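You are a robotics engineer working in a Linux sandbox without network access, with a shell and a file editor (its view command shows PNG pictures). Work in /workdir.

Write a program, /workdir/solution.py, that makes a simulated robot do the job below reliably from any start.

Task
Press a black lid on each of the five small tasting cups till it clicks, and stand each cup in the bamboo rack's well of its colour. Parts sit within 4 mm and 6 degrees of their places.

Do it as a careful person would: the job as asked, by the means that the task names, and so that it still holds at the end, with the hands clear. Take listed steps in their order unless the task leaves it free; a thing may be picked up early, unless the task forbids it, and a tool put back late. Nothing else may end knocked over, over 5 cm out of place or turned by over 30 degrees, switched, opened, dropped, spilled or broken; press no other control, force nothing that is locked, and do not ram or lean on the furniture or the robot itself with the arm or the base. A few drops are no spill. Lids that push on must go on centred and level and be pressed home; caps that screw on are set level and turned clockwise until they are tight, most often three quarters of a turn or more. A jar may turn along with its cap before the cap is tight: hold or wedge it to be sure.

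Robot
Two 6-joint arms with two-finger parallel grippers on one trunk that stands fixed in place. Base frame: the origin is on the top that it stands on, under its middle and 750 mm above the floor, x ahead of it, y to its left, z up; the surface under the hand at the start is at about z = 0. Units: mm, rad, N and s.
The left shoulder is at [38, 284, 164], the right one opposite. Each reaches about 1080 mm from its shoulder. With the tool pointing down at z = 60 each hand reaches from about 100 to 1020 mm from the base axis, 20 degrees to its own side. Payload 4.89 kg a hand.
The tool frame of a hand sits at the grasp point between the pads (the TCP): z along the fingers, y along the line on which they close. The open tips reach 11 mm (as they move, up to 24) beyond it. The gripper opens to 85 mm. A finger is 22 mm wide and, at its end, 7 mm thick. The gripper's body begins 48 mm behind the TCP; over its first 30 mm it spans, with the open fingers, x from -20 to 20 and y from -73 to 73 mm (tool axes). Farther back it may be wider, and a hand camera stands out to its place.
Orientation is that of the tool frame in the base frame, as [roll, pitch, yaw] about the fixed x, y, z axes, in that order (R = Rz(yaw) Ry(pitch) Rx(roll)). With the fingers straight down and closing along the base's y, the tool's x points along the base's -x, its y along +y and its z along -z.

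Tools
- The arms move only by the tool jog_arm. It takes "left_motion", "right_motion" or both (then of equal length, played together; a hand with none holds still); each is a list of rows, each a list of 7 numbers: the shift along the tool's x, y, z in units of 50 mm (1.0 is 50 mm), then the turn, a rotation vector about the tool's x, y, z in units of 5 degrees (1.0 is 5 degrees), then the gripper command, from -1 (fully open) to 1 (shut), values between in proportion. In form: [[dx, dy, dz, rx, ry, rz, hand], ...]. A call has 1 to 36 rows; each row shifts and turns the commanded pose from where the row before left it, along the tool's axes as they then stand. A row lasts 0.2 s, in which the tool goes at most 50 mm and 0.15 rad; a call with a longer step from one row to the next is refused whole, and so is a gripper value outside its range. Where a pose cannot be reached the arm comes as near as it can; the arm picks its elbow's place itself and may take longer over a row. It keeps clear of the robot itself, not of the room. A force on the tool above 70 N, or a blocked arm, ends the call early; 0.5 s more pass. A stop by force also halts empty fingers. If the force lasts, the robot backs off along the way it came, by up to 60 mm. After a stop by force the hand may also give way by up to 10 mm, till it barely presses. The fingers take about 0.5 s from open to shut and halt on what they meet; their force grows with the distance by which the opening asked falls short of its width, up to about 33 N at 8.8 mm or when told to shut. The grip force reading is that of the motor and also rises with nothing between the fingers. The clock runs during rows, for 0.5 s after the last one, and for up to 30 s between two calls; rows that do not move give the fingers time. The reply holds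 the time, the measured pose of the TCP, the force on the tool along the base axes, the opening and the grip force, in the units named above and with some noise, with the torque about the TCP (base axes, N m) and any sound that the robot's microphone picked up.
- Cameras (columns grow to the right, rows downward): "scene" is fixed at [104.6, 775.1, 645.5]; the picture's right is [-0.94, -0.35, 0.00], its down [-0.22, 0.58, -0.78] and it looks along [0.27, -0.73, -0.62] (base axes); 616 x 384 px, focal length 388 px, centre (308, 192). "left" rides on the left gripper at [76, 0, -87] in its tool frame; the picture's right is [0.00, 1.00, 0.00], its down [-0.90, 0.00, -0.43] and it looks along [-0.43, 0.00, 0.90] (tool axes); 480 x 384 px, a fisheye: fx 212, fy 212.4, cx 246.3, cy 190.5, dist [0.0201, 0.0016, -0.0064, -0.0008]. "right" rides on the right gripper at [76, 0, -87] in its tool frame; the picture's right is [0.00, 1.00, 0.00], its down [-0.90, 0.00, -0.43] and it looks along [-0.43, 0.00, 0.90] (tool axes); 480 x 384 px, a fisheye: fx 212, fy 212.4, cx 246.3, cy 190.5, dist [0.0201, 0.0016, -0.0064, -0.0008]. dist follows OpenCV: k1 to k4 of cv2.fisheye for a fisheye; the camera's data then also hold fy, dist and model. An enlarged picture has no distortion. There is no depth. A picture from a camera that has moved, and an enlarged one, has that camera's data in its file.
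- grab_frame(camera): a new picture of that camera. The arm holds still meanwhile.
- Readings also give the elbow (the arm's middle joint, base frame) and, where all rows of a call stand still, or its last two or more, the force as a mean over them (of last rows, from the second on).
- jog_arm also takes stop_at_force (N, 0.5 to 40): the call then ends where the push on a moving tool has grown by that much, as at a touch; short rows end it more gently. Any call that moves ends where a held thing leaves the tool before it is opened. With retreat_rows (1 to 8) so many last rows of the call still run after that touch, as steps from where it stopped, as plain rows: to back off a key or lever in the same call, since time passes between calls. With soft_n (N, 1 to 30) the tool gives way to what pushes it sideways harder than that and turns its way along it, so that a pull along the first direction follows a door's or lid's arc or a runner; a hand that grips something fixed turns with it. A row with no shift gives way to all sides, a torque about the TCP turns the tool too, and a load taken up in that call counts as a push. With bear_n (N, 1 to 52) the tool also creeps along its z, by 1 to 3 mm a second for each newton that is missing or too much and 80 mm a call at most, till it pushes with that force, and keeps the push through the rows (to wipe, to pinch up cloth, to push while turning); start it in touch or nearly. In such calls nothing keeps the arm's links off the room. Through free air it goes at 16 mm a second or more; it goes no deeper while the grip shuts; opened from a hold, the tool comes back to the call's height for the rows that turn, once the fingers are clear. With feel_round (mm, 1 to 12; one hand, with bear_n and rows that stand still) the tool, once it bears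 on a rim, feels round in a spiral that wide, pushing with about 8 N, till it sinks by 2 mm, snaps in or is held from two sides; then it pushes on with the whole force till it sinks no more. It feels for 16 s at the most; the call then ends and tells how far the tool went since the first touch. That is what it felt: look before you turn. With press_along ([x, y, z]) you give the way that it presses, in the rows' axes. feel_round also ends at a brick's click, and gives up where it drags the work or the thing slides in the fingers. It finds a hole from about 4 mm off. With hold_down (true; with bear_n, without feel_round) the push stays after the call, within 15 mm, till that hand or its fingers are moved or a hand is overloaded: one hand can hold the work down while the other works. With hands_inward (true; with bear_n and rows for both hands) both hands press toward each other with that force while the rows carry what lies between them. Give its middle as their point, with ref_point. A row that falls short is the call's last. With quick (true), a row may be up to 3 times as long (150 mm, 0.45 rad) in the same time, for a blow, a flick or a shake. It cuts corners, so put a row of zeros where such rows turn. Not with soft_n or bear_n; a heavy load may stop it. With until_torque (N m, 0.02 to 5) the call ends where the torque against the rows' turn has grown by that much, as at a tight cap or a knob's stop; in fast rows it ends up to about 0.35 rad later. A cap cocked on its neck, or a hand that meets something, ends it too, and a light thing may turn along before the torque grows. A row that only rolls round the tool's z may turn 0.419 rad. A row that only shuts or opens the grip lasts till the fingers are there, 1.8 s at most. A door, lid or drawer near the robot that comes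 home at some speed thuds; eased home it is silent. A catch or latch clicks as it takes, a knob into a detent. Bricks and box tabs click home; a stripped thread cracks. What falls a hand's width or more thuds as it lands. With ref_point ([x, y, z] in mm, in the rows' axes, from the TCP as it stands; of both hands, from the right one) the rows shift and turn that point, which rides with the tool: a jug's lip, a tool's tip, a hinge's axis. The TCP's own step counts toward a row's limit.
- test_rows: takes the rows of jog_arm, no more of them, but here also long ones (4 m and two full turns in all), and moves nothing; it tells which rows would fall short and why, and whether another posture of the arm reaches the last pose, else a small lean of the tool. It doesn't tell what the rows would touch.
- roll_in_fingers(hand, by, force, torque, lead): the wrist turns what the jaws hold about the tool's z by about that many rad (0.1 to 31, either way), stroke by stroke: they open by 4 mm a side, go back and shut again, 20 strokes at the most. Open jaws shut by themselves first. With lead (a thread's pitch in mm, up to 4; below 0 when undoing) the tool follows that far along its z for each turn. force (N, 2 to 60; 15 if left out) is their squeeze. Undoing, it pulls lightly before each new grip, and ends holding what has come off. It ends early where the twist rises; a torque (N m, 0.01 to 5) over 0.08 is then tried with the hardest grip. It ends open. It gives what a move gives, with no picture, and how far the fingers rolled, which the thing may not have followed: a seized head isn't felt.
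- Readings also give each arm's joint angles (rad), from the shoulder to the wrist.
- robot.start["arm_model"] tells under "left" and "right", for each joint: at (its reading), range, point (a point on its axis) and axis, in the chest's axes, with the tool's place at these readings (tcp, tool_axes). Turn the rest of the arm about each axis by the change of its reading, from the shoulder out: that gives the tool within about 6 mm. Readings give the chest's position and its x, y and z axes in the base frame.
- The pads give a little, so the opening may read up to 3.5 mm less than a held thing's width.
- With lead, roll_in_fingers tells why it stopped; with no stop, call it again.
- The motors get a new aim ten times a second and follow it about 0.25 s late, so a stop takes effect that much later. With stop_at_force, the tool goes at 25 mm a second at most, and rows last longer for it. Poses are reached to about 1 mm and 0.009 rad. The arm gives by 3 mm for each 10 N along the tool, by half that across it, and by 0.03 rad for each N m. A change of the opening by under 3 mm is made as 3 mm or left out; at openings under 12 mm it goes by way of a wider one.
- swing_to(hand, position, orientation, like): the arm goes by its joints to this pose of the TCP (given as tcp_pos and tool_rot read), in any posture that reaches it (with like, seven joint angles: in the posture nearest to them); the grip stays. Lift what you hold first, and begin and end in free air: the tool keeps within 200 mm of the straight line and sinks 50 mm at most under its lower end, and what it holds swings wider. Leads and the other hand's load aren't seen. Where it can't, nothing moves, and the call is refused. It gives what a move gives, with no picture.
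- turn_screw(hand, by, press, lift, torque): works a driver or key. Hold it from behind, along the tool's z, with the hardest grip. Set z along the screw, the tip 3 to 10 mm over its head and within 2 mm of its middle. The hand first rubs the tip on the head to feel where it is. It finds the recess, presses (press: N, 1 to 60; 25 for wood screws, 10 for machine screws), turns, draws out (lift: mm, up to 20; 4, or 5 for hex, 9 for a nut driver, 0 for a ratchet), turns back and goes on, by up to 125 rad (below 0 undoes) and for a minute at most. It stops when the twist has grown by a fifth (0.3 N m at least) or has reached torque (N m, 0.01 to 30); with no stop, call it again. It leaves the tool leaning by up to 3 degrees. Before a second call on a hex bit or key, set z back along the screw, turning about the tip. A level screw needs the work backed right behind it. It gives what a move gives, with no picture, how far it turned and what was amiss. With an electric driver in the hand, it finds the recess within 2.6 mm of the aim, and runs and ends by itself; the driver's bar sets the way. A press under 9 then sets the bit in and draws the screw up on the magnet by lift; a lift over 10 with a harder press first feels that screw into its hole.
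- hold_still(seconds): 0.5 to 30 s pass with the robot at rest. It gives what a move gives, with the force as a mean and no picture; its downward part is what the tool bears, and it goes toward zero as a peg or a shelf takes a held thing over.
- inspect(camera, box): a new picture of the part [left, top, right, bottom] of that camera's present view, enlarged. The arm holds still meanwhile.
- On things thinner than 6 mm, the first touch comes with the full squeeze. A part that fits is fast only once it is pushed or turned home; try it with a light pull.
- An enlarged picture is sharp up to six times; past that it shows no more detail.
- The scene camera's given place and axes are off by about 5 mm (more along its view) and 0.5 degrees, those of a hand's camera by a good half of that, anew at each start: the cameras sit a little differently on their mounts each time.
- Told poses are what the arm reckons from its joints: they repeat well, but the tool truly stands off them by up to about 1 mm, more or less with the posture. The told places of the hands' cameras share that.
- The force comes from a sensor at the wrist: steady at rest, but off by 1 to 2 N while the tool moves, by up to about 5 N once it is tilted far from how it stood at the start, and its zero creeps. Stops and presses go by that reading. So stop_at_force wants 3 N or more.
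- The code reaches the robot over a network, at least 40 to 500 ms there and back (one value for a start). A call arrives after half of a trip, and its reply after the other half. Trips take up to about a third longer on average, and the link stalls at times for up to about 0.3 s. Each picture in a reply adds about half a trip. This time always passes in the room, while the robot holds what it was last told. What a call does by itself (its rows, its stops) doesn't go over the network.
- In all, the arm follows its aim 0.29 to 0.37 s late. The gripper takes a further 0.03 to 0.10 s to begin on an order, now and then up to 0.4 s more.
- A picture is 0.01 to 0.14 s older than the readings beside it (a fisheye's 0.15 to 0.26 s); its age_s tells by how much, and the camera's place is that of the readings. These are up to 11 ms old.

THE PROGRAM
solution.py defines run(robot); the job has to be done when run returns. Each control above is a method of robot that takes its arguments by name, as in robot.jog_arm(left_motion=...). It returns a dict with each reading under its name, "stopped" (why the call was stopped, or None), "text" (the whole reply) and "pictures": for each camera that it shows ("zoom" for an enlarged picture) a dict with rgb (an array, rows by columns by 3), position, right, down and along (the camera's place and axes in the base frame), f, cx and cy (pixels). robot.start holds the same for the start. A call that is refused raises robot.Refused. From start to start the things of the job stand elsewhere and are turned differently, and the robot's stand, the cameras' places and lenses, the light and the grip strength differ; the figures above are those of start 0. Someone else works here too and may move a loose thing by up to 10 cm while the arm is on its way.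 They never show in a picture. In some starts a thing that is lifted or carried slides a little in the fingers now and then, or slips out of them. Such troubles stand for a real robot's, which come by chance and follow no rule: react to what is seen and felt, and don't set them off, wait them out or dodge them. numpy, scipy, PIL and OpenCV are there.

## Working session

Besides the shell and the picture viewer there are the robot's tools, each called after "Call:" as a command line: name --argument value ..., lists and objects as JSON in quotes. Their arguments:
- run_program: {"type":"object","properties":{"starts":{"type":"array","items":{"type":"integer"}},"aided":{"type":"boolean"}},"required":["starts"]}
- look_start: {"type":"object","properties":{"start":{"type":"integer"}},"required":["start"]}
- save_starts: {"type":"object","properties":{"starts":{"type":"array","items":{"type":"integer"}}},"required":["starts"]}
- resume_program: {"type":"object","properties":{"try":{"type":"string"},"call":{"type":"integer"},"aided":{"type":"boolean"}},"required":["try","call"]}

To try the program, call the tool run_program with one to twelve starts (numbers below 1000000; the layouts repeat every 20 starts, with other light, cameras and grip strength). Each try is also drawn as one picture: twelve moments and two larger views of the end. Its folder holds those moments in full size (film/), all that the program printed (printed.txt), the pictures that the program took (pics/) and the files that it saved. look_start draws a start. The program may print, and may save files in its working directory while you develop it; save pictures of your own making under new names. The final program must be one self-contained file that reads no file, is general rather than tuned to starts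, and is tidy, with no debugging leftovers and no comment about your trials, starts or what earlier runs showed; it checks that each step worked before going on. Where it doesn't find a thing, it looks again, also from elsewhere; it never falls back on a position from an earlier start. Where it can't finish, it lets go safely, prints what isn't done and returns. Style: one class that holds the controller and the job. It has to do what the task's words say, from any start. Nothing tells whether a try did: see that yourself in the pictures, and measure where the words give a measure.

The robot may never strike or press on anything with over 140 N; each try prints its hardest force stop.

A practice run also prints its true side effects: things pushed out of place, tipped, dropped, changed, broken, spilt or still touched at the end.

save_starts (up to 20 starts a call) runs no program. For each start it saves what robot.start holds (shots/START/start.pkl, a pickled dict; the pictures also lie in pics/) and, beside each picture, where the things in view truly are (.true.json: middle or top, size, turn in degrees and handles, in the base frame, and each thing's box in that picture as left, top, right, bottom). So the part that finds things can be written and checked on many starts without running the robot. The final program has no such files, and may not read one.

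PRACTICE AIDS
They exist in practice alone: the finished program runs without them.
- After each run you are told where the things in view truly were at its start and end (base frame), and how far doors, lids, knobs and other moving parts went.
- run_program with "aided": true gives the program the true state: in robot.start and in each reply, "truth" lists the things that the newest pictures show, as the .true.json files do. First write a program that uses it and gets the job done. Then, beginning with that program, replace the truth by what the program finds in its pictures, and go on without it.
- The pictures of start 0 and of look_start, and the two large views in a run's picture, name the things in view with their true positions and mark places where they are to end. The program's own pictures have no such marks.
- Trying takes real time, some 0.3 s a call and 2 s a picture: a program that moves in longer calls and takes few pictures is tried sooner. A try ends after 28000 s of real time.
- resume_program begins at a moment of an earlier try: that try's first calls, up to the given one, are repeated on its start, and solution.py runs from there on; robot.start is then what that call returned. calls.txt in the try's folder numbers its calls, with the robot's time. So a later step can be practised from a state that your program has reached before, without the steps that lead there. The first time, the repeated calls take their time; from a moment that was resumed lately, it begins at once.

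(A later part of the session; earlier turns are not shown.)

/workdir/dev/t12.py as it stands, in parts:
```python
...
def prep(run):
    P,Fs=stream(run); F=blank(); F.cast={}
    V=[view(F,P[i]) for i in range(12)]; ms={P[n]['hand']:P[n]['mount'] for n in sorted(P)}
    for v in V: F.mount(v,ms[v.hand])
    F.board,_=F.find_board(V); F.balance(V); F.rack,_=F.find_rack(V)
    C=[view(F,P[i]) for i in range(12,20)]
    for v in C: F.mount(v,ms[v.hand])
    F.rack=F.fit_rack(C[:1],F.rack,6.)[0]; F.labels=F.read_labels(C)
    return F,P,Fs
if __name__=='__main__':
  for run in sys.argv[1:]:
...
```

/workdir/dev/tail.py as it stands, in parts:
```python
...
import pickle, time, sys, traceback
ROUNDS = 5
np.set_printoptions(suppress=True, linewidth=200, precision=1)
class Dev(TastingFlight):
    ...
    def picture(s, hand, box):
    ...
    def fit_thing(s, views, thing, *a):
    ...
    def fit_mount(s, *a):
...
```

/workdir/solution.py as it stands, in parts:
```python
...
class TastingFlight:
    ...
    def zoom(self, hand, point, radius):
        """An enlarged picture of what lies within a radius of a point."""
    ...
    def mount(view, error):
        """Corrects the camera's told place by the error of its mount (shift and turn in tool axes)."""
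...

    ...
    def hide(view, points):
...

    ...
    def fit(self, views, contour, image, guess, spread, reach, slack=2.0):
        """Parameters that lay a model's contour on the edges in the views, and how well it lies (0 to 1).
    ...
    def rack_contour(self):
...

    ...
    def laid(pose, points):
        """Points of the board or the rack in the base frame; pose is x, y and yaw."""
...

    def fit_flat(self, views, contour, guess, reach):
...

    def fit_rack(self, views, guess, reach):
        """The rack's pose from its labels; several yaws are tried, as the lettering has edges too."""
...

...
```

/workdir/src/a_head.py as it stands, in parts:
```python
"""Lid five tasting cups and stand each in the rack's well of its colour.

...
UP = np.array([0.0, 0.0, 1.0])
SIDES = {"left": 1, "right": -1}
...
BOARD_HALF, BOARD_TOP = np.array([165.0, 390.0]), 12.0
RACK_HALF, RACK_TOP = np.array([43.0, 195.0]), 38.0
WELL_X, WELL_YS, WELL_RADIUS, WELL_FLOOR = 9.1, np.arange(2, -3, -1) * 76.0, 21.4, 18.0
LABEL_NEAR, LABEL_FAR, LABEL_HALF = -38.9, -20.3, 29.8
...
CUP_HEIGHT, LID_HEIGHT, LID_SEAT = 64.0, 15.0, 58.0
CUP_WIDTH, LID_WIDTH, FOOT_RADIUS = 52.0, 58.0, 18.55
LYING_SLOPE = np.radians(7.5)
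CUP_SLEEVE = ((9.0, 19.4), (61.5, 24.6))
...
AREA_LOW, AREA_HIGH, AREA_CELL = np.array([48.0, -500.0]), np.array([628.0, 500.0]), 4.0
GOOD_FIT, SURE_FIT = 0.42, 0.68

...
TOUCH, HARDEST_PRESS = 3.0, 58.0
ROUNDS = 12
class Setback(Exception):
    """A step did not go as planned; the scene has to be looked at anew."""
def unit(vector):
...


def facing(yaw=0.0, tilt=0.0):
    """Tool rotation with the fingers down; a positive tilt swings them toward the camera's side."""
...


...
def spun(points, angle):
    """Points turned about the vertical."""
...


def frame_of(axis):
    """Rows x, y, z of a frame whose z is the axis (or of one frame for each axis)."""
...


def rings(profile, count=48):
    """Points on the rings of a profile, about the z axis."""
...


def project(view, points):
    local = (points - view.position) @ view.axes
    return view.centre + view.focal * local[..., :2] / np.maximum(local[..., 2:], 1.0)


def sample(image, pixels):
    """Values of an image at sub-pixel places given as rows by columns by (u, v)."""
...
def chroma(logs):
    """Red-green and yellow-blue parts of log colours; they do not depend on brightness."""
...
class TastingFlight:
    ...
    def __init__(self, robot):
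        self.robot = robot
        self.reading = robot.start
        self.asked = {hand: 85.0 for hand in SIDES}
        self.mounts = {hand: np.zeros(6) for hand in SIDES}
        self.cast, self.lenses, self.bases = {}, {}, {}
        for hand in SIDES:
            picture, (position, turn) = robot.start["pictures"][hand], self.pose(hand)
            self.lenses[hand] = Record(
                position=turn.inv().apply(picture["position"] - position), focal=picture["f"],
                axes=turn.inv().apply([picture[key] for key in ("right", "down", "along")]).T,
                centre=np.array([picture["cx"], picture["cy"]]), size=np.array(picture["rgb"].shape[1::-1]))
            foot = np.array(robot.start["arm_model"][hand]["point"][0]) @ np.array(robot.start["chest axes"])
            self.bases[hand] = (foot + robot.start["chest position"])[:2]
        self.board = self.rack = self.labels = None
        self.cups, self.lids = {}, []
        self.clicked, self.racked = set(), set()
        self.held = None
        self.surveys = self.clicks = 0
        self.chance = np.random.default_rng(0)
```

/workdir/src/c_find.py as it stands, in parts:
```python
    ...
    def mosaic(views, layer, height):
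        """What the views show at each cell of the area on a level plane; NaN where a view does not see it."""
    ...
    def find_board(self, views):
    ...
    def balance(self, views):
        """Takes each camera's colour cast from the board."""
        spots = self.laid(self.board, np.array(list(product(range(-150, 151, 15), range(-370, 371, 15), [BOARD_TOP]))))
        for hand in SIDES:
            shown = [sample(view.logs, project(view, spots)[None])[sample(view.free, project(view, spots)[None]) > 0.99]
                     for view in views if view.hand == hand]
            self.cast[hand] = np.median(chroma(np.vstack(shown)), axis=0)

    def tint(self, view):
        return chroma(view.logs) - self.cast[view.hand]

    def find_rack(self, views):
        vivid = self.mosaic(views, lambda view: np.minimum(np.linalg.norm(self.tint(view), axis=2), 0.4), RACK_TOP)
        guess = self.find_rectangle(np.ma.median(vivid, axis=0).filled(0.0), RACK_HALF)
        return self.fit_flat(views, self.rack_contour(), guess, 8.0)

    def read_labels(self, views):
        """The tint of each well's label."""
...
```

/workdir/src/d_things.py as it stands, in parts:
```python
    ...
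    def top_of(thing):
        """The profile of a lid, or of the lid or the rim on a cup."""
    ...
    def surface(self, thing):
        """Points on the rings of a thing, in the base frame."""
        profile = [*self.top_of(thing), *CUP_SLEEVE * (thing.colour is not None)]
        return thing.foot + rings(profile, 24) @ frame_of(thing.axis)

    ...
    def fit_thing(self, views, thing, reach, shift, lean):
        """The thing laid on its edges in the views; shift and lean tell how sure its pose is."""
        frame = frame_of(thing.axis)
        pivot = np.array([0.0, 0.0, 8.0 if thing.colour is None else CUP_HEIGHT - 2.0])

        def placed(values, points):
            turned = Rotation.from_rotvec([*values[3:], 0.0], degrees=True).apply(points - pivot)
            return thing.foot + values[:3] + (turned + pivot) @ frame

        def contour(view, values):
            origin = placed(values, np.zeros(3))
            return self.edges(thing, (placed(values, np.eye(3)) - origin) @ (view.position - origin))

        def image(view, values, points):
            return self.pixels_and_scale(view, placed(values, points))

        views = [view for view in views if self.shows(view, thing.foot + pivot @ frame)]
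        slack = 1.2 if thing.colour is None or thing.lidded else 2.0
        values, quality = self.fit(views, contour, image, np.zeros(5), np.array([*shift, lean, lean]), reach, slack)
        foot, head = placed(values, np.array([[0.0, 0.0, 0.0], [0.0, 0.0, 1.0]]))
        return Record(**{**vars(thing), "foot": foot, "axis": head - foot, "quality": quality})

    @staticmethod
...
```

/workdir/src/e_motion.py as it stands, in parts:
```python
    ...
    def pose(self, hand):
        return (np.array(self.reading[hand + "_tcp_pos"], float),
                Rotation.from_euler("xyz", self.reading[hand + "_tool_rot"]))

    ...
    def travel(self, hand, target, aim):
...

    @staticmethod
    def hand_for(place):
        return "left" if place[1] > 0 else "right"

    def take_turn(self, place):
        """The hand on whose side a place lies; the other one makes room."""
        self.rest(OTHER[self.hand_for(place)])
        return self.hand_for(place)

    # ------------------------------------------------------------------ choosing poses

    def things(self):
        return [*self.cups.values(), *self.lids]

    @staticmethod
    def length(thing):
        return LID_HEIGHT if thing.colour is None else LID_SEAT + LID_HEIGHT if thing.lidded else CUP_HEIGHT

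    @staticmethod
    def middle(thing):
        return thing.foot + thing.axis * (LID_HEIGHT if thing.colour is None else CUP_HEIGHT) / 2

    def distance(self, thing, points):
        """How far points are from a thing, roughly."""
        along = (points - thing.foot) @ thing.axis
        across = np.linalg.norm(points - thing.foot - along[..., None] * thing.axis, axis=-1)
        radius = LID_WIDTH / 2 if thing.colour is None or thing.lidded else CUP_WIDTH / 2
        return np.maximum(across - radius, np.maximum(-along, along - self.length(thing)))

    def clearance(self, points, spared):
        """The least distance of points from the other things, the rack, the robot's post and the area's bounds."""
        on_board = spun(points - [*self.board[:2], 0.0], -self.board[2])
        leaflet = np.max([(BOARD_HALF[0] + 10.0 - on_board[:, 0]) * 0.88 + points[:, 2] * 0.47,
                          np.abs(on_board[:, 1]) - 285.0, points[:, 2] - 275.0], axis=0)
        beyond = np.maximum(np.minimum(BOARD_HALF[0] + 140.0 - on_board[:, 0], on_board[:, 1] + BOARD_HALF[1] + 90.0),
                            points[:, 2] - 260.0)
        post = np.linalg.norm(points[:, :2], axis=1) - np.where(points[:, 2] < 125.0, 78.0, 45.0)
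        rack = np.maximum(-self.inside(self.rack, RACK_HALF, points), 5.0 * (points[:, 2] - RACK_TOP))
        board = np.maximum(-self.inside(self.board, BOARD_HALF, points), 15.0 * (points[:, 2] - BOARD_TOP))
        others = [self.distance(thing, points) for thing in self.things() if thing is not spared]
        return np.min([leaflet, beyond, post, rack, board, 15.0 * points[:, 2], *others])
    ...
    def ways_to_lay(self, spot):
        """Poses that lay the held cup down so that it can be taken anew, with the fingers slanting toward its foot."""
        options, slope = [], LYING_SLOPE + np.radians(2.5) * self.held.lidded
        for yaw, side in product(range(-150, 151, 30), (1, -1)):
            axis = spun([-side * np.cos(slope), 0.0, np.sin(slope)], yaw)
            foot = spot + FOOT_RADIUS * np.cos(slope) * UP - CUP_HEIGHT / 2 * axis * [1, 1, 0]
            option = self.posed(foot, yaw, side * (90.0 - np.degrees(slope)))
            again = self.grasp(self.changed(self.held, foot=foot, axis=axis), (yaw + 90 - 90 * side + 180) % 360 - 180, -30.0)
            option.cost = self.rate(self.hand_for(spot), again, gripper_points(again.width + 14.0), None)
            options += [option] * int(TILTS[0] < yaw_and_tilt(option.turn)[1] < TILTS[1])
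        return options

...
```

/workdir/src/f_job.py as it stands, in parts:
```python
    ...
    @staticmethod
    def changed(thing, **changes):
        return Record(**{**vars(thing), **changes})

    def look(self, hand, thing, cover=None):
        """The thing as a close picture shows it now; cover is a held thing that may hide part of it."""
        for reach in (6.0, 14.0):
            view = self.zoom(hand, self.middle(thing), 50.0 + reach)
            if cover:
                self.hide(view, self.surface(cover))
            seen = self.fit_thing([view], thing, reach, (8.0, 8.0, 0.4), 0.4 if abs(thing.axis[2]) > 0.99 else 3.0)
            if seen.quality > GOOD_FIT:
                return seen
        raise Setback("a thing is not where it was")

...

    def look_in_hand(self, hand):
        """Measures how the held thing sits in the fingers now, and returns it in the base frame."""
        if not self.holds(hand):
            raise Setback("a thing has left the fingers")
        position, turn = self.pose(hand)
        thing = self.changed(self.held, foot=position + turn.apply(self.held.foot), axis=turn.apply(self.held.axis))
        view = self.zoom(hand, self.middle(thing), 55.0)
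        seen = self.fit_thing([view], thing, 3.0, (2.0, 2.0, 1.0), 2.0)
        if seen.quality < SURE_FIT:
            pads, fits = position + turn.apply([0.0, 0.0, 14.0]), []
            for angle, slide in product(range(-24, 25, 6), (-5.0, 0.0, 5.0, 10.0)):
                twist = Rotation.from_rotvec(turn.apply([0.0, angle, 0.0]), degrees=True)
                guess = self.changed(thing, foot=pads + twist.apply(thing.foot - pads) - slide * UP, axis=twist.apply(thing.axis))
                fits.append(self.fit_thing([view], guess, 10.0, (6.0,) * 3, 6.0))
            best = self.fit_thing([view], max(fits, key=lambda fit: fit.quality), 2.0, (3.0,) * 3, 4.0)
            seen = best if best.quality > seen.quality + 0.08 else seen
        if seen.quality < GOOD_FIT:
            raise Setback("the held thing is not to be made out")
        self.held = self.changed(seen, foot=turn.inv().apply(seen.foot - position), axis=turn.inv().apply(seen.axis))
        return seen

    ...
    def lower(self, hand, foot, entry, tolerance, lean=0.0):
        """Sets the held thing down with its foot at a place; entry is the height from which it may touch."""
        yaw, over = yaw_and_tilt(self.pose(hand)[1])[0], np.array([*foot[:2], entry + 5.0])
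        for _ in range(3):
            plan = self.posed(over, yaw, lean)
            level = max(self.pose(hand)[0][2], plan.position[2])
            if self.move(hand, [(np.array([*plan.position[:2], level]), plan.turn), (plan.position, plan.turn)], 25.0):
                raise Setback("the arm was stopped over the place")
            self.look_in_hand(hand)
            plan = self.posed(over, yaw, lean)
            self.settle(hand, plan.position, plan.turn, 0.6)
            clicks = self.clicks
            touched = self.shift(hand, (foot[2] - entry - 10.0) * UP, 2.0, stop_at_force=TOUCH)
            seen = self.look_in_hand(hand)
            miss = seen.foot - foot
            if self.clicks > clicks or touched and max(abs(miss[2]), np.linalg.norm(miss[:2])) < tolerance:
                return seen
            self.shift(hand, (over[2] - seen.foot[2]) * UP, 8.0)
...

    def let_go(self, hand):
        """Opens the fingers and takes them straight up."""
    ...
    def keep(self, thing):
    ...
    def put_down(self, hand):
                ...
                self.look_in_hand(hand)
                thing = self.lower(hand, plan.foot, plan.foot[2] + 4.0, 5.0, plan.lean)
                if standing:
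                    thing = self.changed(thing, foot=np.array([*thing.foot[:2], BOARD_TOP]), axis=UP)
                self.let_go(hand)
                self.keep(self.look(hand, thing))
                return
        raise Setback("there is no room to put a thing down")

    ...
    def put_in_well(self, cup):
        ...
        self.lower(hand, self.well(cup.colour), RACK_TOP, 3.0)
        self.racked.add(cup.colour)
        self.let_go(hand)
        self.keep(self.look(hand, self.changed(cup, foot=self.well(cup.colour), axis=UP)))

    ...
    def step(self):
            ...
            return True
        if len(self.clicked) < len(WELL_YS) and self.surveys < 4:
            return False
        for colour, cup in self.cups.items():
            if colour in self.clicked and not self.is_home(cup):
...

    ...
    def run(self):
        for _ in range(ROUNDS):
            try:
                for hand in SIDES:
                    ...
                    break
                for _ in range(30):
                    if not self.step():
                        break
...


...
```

```bash
cd /workdir && python3 - <<'EOF'
p='/workdir/src/a_head.py'; s=open(p).read()
s=s.replace("GOOD_FIT, SURE_FIT = 0.42, 0.68","GOOD_FIT, SURE_FIT = 0.45, 0.6")
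s=s.replace("self.cast, self.lenses, self.bases = {}, {}, {}","self.whites, self.lenses, self.bases = {}, {}, {}")
s=s.replace("self.clicked, self.racked = set(), set()","self.clicked = set()")
s=s.replace('''def project(view, points):''','''def directions(count):
    """Unit vectors spread evenly over the sphere."""
    heights, angles = 1.0 - (2.0 * np.arange(count) + 1.0) / count, 2.39996 * np.arange(count)
    return np.column_stack([np.sqrt(1.0 - heights ** 2) * np.array([np.cos(angles), np.sin(angles)]).T.T, heights]
                           if 0 else [np.sqrt(1.0 - heights ** 2) * np.cos(angles), np.sqrt(1.0 - heights ** 2) * np.sin(angles), heights])


def changed(record, **changes):
    return Record(**{**vars(record), **changes})


def project(view, points):''')
a=s.index("    return np.column_stack([np.sqrt(1.0 - heights ** 2) * np.array"); b=s.index("def changed(")
s=s[:a]+'''    radii = np.sqrt(1.0 - heights ** 2)
    return np.column_stack([radii * np.cos(angles), radii * np.sin(angles), heights])


'''+s[b:]
open(p,'w').write(s)

p='/workdir/src/c_find.py'; s=open(p).read()
s=s.replace('''"""Takes each camera's colour cast from the board."""''','''"""Takes each camera's brightness and colour cast from the board."""''')
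s=s.replace("self.cast[hand] = np.median(chroma(np.vstack(shown)), axis=0)","self.whites[hand] = np.median(np.vstack(shown), axis=0)")
s=s.replace("return chroma(view.logs) - self.cast[view.hand]","return chroma(view.logs - self.whites[view.hand])")
s=s.replace("return self.fit_flat(views, self.rack_contour(), guess, 8.0)","return self.fit_rack(views, guess, 8.0)")
open(p,'w').write(s)

p='/workdir/src/f_job.py'; s=open(p).read()
s=s.replace('''    @staticmethod
    def changed(thing, **changes):
        return Record(**{**vars(thing), **changes})

''','').replace("self.changed(","changed(").replace("        self.racked.add(cup.colour)\n","")
open(p,'w').write(s)
p='/workdir/src/e_motion.py'; s=open(p).read()
s=s.replace("self.changed(","changed(")
s=s.replace("slope = [], LYING_SLOPE + np.radians(2.5) * self.held.lidded","slope = [], LYING_SLOPES[self.held.lidded]")
open(p,'w').write(s)
p='/workdir/src/a_head.py'; s=open(p).read()
s=s.replace("LYING_SLOPE = np.radians(7.5)","LYING_SLOPES = {False: np.radians(7.0), True: np.radians(10.0)}")
open(p,'w').write(s)

p='/workdir/src/d_things.py'; s=open(p).read()
s=s.replace("profile = [*self.top_of(thing), *CUP_SLEEVE * (thing.colour is not None)]","profile = [*self.top_of(thing), *[(0.0, FOOT_RADIUS)] * (thing.colour is not None)]")
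s=s.replace('''        return Record(**{**vars(thing), "foot": foot, "axis": head - foot, "quality": quality})
''','''        return changed(thing, foot=foot, axis=head - foot, quality=quality * self.has_shade(views, placed, values, thing))
''' if 0 else '''        return changed(thing, foot=foot, axis=head - foot, quality=quality)
''')
a=s.index("    @staticmethod\n    def shows(view, point):")
s=s[:a]+'''    @staticmethod
    def shows(view, point):
        pixel = project(view, point)
        return np.all(pixel > 5) and np.all(pixel < np.array(view.free.shape[::-1]) - 5)

    @staticmethod
    def values_at(view, layer, points):
        """The values of a picture's layer at those of the points that are not hidden."""
        pixels = project(view, points)[None]
        return sample(layer, pixels)[sample(view.free, pixels) > 0.99]

    def has_shade(self, views, thing):
        """Whether the pictures are black where a thing's lid would be, or else white at its rim."""
        top, black = self.top_of(thing), thing.colour is None or thing.lidded
        points = thing.foot + rings((top[1:] + top[:-1]) / 2 - [0.0, 0.6]) @ frame_of(thing.axis)
        shades = np.vstack([self.values_at(view, view.logs, points) - self.whites[view.hand] for view in views])
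        return len(shades) > 0 and (np.median(shades) < -0.55) == black

    def colour_of(self, views, cup):
        """The well whose label has the hue of a cup's sleeve, if the sleeve is seen and any has."""
        frame = frame_of(cup.axis)
        points = rings([(h, np.interp(h, *zip(*CUP_SLEEVE))) for h in range(22, 57, 3)], 36)
        tints = []
        for view in views:
            eye, view = frame @ (view.position - cup.foot), changed(view, free=view.free.copy())
            self.hide(view, cup.foot + rings(self.top_of(cup)) @ frame)
            facing_eye = unit(points * [1, 1, 0]) @ unit(eye) > 0.15
            if facing_eye.any():
                tints += list(self.values_at(view, self.tint(view), cup.foot + points[facing_eye] @ frame))
        tints = np.reshape(tints, (-1, 2))
        votes = ((unit(tints) @ unit(self.labels).T > 0.92) & (np.linalg.norm(tints, axis=1) > 0.12)[:, None]).sum(axis=0)
        return int(np.argmax(votes)) if votes.max() > max(0.3 * len(tints), 8) else None

    def at_rest(self, thing):
        """The thing put exactly into the way of resting that it is near; resting tells if there is one."""
        axes = [UP, -UP]
        if thing.colour is not None:
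            slope = LYING_SLOPES[thing.lidded]
            axes.append(unit(thing.axis * [1, 1, 0]) * np.cos(slope) + UP * np.sin(slope))
        axis = max(axes, key=lambda axis: axis @ thing.axis)
        rested = changed(thing, axis=axis, foot=thing.foot + (thing.axis - axis) * self.length(thing) / 2, resting=True)
        levels = [0.0, BOARD_TOP] if self.ground(self.middle(thing))[0] < RACK_TOP else [WELL_FLOOR, RACK_TOP]
        gap = min(self.surface(rested)[:, 2].min() - np.array(levels), key=abs)
        if axis @ thing.axis > np.cos(np.radians(4.0)) and abs(gap) < 4.5:
            return changed(rested, foot=rested.foot - gap * UP)
        return changed(thing, resting=False)

    def best_match(self, views, guesses, reach):
        """The thing that the views bear out best, starting from each of the guesses; None if none fits."""
        fits = sorted((self.fit_thing(views, guess, reach, (8.0, 8.0, 5.0), 8.0) for guess in guesses), key=lambda fit: -fit.quality)
        found = []
        for thing in fits[:8]:
            for _ in range(2):
                thing = self.fit_thing(views, thing, 3.0, (8.0, 8.0, 8.0), 8.0)
            thing.quality = np.mean([self.fit_thing([view], thing, 2.5, (2.0, 2.0, 2.0), 2.0).quality for view in views])
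            if thing.quality > GOOD_FIT and self.has_shade(views, thing):
                colour = None if thing.colour is None else self.colour_of(views, thing)
                if (colour is None) == (thing.colour is None):
                    found.append(self.at_rest(changed(thing, colour=colour)))
        return max(found, key=lambda thing: thing.quality, default=None)

    # ------------------------------------------------------------------ surveying the table

    def paint(self, view):
        """Maps of where each label's colour, and last of all black, stands out in a view."""
        tint, window = self.tint(view), np.ones((81, 81), np.uint8)
        rack = changed(view, free=np.ones_like(view.free))
        self.hide(rack, self.laid(self.rack, np.array(list(product(*zip(-RACK_HALF, RACK_HALF), (BOARD_TOP, RACK_TOP))))))
        maps = []
        for label, y in zip(self.labels, WELL_YS):
            along, across = unit(label), unit(label)[::-1] * [1, -1]
            match = cv2.GaussianBlur((tint @ along - 2.0 * np.abs(tint @ across)).astype(np.float32), (0, 0), 1.0)
            match = np.maximum(match, 0.0)
            ground = cv2.morphologyEx(match, cv2.MORPH_OPEN, window)
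            if (rack.free == 0).any():
                ground[rack.free == 0] = np.percentile(match[rack.free == 0], 70)
            marks = changed(view, free=np.ones_like(view.free))
            self.hide(marks, self.laid(self.rack, rings([(RACK_TOP, WELL_RADIUS + 4)]) + [WELL_X, y, 0]))
            self.hide(marks, self.laid(self.rack, np.array(list(product(
                (-RACK_HALF[0] - 2, LABEL_FAR + 3), (y - LABEL_HALF - 3, y + LABEL_HALF + 3), (BOARD_TOP, RACK_TOP))))))
            maps.append(np.clip((match - ground) / (0.4 * np.linalg.norm(label)), 0.0, 1.0) * marks.free)
        dark = cv2.morphologyEx(view.logs.max(axis=2), cv2.MORPH_BLACKHAT, window)
        view.maps = [layer.astype(np.float32) for layer in (*maps, np.clip(dark, 0.0, 1.0))]

    def ground(self, places):
        """Height of what a thing would stand on at each of these places."""
        places = np.atleast_2d(places)
        heights = np.where(self.inside(self.board, BOARD_HALF, places) > 0, BOARD_TOP, 0.0)
        return np.where(self.inside(self.rack, RACK_HALF, places) > 0, RACK_TOP, heights)

    @staticmethod
    def inside(pose, half, places):
        """How far places lie inside a rectangle's edge."""
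        places = np.atleast_2d(places)
        local = spun(np.column_stack([places[:, :2] - pose[:2], np.zeros(len(places))]), -pose[2])
        return (half - np.abs(local[:, :2])).min(axis=1)

    def well(self, colour):
        return self.laid(self.rack, np.array([WELL_X, WELL_YS[colour], WELL_FLOOR]))

    def peaks(self, views, layer, heights, least):
        """The places where a map shows a patch of a cup's width in all views, at one of the heights; strongest first."""
        charts = []
        for height in heights:
            chart = self.mosaic(views, lambda view: view.maps[layer], height).mean(axis=0).filled(0.0).astype(np.float32)
            charts.append(cv2.GaussianBlur(chart, (0, 0), 16.0 / AREA_CELL) - cv2.GaussianBlur(chart, (0, 0), 32.0 / AREA_CELL))
        chart, level = np.max(charts, axis=0), np.argmax(charts, axis=0)
        cells = np.argwhere((chart == cv2.dilate(chart, np.ones((9, 9), np.uint8))) & (chart > least))
        places = [np.append(AREA_LOW + AREA_CELL * cell, heights[level[tuple(cell)]])
                  for cell in sorted(cells, key=lambda cell: -chart[tuple(cell)])]
        return [place for place in places if np.all(place[:2] > AREA_LOW + 25) and np.all(place[:2] < AREA_HIGH - 25)]

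    def sleeve_score(self, views, colour, feet, axis):
        """How well a cup of this colour with its foot at each of these places explains the views."""
        (low, narrow), (high, wide) = CUP_SLEEVE
        points = rings(list(zip(np.linspace(low + 3, high - 5, 5), np.linspace(narrow, wide, 5))), 16)
        normals = unit(unit(points * [1, 1, 0]) - 0.1 * UP) @ frame_of(axis)
        points, middle = points @ frame_of(axis), feet.mean(axis=0) + CUP_HEIGHT / 2 * axis
        score, area = np.zeros(len(feet)), 1e-9
        for view in views:
            if self.shows(view, middle) and unit(view.position - middle)[2] > 0.55:
                weights = np.maximum(normals @ unit(view.position - middle), 0.0)
                pixels = project(view, feet[:, None] + points)
                score += (sample(view.maps[colour], pixels) - 0.25) * sample(view.free, pixels) @ weights
                area += len(points) / np.pi
        return score / area

    def guess_cup(self, views, colour, place):
        """The likeliest ways in which a cup stands or lies at a place that shows its colour."""
        slope = LYING_SLOPES[False]
        lying = [spun([np.cos(slope), 0.0, np.sin(slope)], heading) for heading in range(0, 360, 15)]
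        places = place[:2] + np.array(list(product(np.arange(-24.0, 25.0, 3.0), repeat=2)))
        guesses = []
        for axis, height in [(UP, 32.0), (-UP, 36.0)] + [(axis, 22.7) for axis in lying]:
            feet = np.column_stack([places, self.ground(places) + height]) - CUP_HEIGHT / 2 * axis
            scores = self.sleeve_score(views, colour, feet, axis)
            guesses.append((scores.max(), feet[np.argmax(scores)], axis))
        best = max(guesses[2:], key=lambda guess: guess[0])
        reverse = max((guess for guess in guesses[2:] if guess[2] @ best[2] < 0), key=lambda guess: guess[0])
        return [Record(colour=colour, lidded=lidded, foot=foot, axis=axis)
                for _, foot, axis in sorted([*guesses[:2], best, reverse], key=lambda guess: -guess[0]) for lidded in (False, True)]

    def guess_black(self, place):
        """What a black patch may be: a lid either way up, or the lid on a cup of some colour."""
        ground = np.append(place[:2], self.ground(place))
        well = min(map(self.well, range(len(WELL_YS))), key=lambda well: np.linalg.norm(well - ground))
        lids = [Record(colour=None, lidded=False, foot=ground, axis=UP),
                Record(colour=None, lidded=False, foot=ground + LID_HEIGHT * UP, axis=-UP)]
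        cup = Record(colour=0, lidded=True, foot=well if np.linalg.norm((well - ground)[:2]) < 15.0 else ground, axis=UP)
        return [cup, *lids] if place[2] > 60.0 else [*lids, cup]

    def leads(self, views, known):
        """Groups of guesses, one for each place that is worth a closer look."""
        for thing in known:
            yield [thing] + [changed(thing, lidded=not thing.lidded)] * (thing.colour is not None)
        coloured = [self.peaks(views, colour, [38.0], 0.012)[:3] for colour in range(len(WELL_YS))]
        black = self.peaks(views, -1, [18.0, 45.0, 82.0], 0.12)
        for rank, patches in enumerate((black[:10], black[10:16], black[16:22])):
            for colour, places in enumerate(coloured):
                if colour not in self.cups and rank < len(places):
                    yield self.guess_cup(views, colour, places[rank])
            yield from map(self.guess_black, patches)

    def look_around(self, place):
        """Close pictures of a place from two sides."""
        hand = self.take_turn(place)
        views = []
        for side in (-1, 1)[::1 if self.pose(hand)[0][1] < place[1] else -1]:
            spot = np.array([np.clip(place[0] - 15.0, 220.0, 560.0), place[1] + 95.0 * side])
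            away = spot - self.bases[hand]
            self.travel(hand, [*(self.bases[hand] + unit(away) * max(np.linalg.norm(away), 270.0)), 200.0], facing())
            views.append(self.zoom(hand, place, 70.0))
        return views

    def examine(self, guesses):
        return self.best_match(self.look_around(self.middle(guesses[0])), guesses, 10.0)

    def is_known(self, thing):
        """Whether a thing is, or takes up the room of, one that has been found."""
        return any(self.distance(other, self.middle(thing)) < -2.0 for other in self.things())

    def all_found(self):
        return len(self.cups) == len(WELL_YS) <= len(self.lids) + sum(cup.lidded for cup in self.cups.values())

    def survey(self):
        """Looks over the whole area and finds the board, the rack, the cups and the loose lids."""
        views, shift = [], 25.0 * (self.surveys % 3 - 1) * (self.surveys > 0)
        self.surveys += 1
        for hand, side in SIDES.items():
            self.take_turn([0.0, side])
            for x, y in ((420.0, 340.0), (300.0, 190.0), (420.0, 50.0)):
                self.travel(hand, [x + abs(shift), side * y + shift, 320.0], facing())
                views += [self.picture(hand, box) for box in ([31, 0, 246, 215], [246, 0, 461, 215])]
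        self.locate_rack(views)
        for view in views:
            self.paint(view)
        known, self.cups, self.lids = self.things(), {}, []
        for guesses in self.leads(views, known):
            if self.all_found():
                break
            thing = None if self.is_known(guesses[0]) else self.examine(guesses)
            if thing and not self.is_known(thing):
                self.keep(thing)

    def locate_rack(self, views):
        """Finds the board and the rack; the first time, also the cameras' errors and the wells' colours."""
        self.board, quality = self.find_board(views)
        if quality < 0.15:
            raise Setback("the board is not to be seen")
        self.balance(views)
        fits = [self.find_rack(views)]
        if self.labels is not None:
            fits.append(self.fit_rack(views, self.rack, 4.0))
        self.rack, quality = max(fits, key=lambda fit: fit[1])
        if quality < 0.2:
            raise Setback("the rack is not to be seen")
        if self.labels is None:
            self.labels = self.read_labels(self.calibrate())
            for view in views:
                self.mount(view, self.mounts[view.hand])
            self.board = self.find_board(views)[0]

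    def calibrate(self):
        """Finds the error of each camera's mount from close pictures of the rack, and returns these."""
        close = []
        for hand, side in reversed(SIDES.items()):
            self.take_turn([0.0, side])
            views = []
            for x, y, z, yaw in ((30, 50, 260, 0), (30, -40, 150, 0), (-20, 0, 170, 85), (-20, 0, 170, -85)):
                self.travel(hand, self.laid(self.rack, np.array([x, side * y, z])), facing(yaw))
                views.append(self.picture(hand, [141, 0, 351, 210]))
            rack, error, quality = self.fit_mount(views)
            if quality < 0.65:
                raise Setback("the views of the rack do not agree")
            self.rack, self.mounts[hand] = rack, error
            for view in views:
                self.mount(view, error)
            close += views
        return close
'''
open(p,'w').write(s)

p='/workdir/src/f_job.py'; s=open(p).read()
s=s.replace('''            seen = self.fit_thing([view], thing, reach, (8.0, 8.0, 0.4), 0.4 if abs(thing.axis[2]) > 0.99 else 3.0)
            if seen.quality > GOOD_FIT:
                return seen
''','''            level = thing.resting and abs(thing.axis[2]) > 0.9
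            seen = self.fit_thing([view], thing, reach, (8.0, 8.0, 0.4 if thing.resting else 2.0), 0.4 if level else 3.0)
            if not level:
                seen = self.fit_thing([view], seen, 2.0, (8.0, 8.0, 0.4 if thing.resting else 2.0), 3.0)
            if seen.quality > GOOD_FIT and self.has_shade([view], seen):
                return seen
''')
s=s.replace("        if seen.quality < SURE_FIT:\n            pads","        if seen.quality < (SURE_FIT if self.is_rigid(hand) else GOOD_FIT):\n            pads")
s=s.replace('''    def look_in_hand(self, hand):''','''    def is_rigid(self, hand):
        """Whether the fingers are on a lid, rather than on a paper wall that gives and slides."""
        return self.reading[hand + "_finger_force"] > 10.0

    def look_in_hand(self, hand):''')
s=s.replace('''            touched = self.shift(hand, (foot[2] - entry - 10.0) * UP, 2.0, stop_at_force=TOUCH)
''','''            rigid = self.is_rigid(hand)
            touched = self.shift(hand, (foot[2] - over[2] - 2.0 - 3.0 * rigid) * UP, 2.0, stop_at_force=TOUCH)
''')
s=s.replace("if self.clicks > clicks or touched and max(abs(miss[2]), np.linalg.norm(miss[:2])) < tolerance:","if self.clicks > clicks or (touched or not rigid) and max(abs(miss[2]), np.linalg.norm(miss[:2])) < tolerance:")
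s=s.replace('''                if standing:
                    thing = changed(thing, foot=np.array([*thing.foot[:2], BOARD_TOP]), axis=UP)
                self.let_go(hand)
                self.keep(self.look(hand, thing))
''','''                self.let_go(hand)
                self.keep(self.at_rest(self.look(hand, self.at_rest(thing))))
''')
s=s.replace("plan.foot[2] + 4.0, 5.0, plan.lean)","plan.foot[2] + 4.0, 6.0, plan.lean)")
s=s.replace("self.keep(self.look(hand, changed(cup, foot=self.well(cup.colour), axis=UP)))","self.keep(self.look(hand, changed(cup, foot=self.well(cup.colour), axis=UP, resting=True)))")
s=s.replace('''        if len(self.clicked) < len(WELL_YS) and self.surveys < 4:
            return False
''','''        if len(self.clicked) < len(WELL_YS) and self.surveys < ROUNDS - 2:
            return False
''')
s=s.replace('''        for _ in range(ROUNDS):
            try:''','''        misses = 0
        for _ in range(ROUNDS):
            try:''')
s=s.replace('''                for _ in range(30):
''','''                misses = 0 if self.all_found() else misses + 1
                if misses in (1, 2):
                    raise Setback("not all cups and lids are found")
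                for _ in range(30):
''')
open(p,'w').write(s)
p='/workdir/dev/tail.py'; s=open(p).read()
s=s.replace("ROUNDS = 5","ROUNDS = 8")
open(p,'w').write(s)
for p in ('/workdir/dev/off.py','/workdir/dev/t12.py'):
    s=open(p).read().replace("F.cast={}","F.whites={}"); open(p,'w').write(s)
EOF
python3 dev/build.py dev/tail.py && python3 -c "import solution" && python3 -m pyflakes solution.py 2>&1 | head; cd dev && cat > t14.py <<'EOF'
from t12 import *
# offline check of leads on recorded surveys
def surveys(P):
    ns=sorted(P); out=[]; i=0
    while i+12<=len(ns):
        if all(P[n]['f']<330 and P[n]['tool'][P[n]['hand']+'_tcp_pos'][2]>300 for n in ns[i:i+12]): out.append(ns[i:i+12]); i+=12
        else: i+=1
    return out
if __name__=='__main__':
  for run in sys.argv[1:]:
    F,P,Fs=prep(run); ms={P[n]['hand']:P[n]['mount'] for n in sorted(P)}
    for ns in surveys(P)[:3]:
        V=[view(F,P[n]) for n in ns]
        for v in V: F.mount(v,ms[v.hand]); F.paint(v)
        T={(t['name'],tuple(t['centre'])):t for n in ns for t in P[n]['truth'] if 'tasting cup' in t['name'] or 'sip lid' in t['name']}
        F.cups={}; F.lids=[]; t0=time.time(); L=list(F.leads(V,[])); out=[]
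        for (nm,c),t in T.items():
            if 'lid' in nm and c[2]>70: continue
            hit=[(i,round(min(np.linalg.norm(F.middle(g)-c) for g in gs if (g.colour is None)==('lid' in nm)))) for i,gs in enumerate(L) if any((g.colour is None)==('lid' in nm) and np.linalg.norm(F.middle(g)-c)<15 for g in gs)]
            out.append(nm[:1]+str(hit).replace(' ',''))
        print(run,ns[0],len(L),' '.join(out))
EOF
python3 t14.py 015_start14 015_start11 015_start4 014_start0 014_start2
```

```text
python3.13: No module named pyflakes
015_start14 0 37 g[(0,2),(10,4)] y[(1,2),(11,3)] r[(2,3),(12,1)] b[(13,5),(18,4)] p[(4,3)] s[(5,0)] s[(7,4)] s[(8,3)] s[(9,4)] s[(6,2)]
015_start14 78 37 g[(0,2),(5,4)] y[(1,2),(8,4)] r[(2,4),(6,1)] b[(9,5),(18,1)] p[(4,3)] s[(7,4)]
015_start14 143 37 g[(0,1),(5,4)] y[(1,1),(8,7)] r[(9,2),(17,4)] b[(7,5),(18,2)] p[(4,2)] s[(6,4)]
015_start11 0 37 g[(0,2),(10,2)] y[(1,0),(11,2)] r[(2,2),(14,4)] b[(3,4)] p[(4,4),(23,0)] s[(6,0)] s[(9,6)] s[(5,1)] s[(7,4)] s[(8,4)]
015_start11 51 37 g[(0,2),(11,2)] y[(1,0),(10,2)] r[(2,2),(13,2)] b[(3,4)] p[(4,4),(20,4)] s[(7,0)] s[(9,6)] s[(5,1)] s[(6,4)] s[(8,4)]
015_start11 87 36 g[(0,2),(10,2)] y[(1,0),(11,2)] r[(2,1),(12,2)] b[(3,3)] p[(4,3),(20,4)] s[(7,0)] s[(9,6)] s[(5,1)] s[(6,4)] s[(8,4)]
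015_start4 0 37 g[(0,2),(10,1)] y[(1,0),(34,8)] r[(2,2),(13,3)] b[(3,1),(14,2)] p[(4,1),(11,4)] s[(5,3)] s[(8,3)] s[(7,3)] s[(6,7)] s[(9,3)]
015_start4 68 37 g[(0,2),(13,1)] y[(10,8),(16,2)] r[(2,1),(11,6)] b[(3,2),(20,2)] p[(4,1),(12,4)] s[(5,3)] s[(8,3)] s[(7,3)] s[(6,7)] s[(9,3)]
015_start4 182 37 g[(5,1)] y[(9,1)] r[(11,1)] b[(12,1)] p[(6,1),(29,14)]
014_start0 0 37 g[(0,3),(13,6)] y[(1,0)] r[(2,2),(21,6)] b[(3,2),(11,6)] p[(4,0),(10,3)] s[(7,3)] s[(6,2)] s[(9,8)] s[(5,7)] s[(8,4)]
014_start0 84 37 g[(0,5),(9,5)] y[(7,2),(27,3)] r[(2,0),(6,4)] b[(3,3),(11,3)] p[(4,2),(10,4)] s[(5,2)] s[(8,4)]
014_start0 165 37 g[(6,0)] y[(7,1)] r[(9,2)] b[(10,1)] p[(5,1),(29,14)]
014_start2 0 36 g[(0,2),(9,0)] y[(1,3),(22,6)] r[(2,4),(14,6)] b[(3,3)] p[(4,1),(32,7)] s[(5,2)] s[(8,4)] s[(6,4)] s[(7,4)] s[(10,0)]
014_start2 51 37 g[(0,2),(11,0)] y[(1,3),(12,6)] r[(2,3),(32,8)] b[(10,1),(18,1)] p[(4,3),(31,3)] s[(5,2)] s[(9,4)] s[(6,4)] s[(7,4)] s[(8,4)]
014_start2 126 37 g[(0,2),(7,1)] y[(1,3),(6,1)] r[(2,3),(8,3)] b[(5,4),(18,1)] p[(4,1),(9,0)]
```

```bash
cd /workdir; wc -l src/*.py; ls runs | tail
```

```text
  152 src/a_head.py
  148 src/b_vision.py
   62 src/c_find.py
  314 src/d_things.py
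  231 src/e_motion.py
  297 src/f_job.py
 1204 total
012_start1
013_start1
014_start0
014_start11
014_start14
014_start2
015_start11
015_start14
015_start19
015_start4
```

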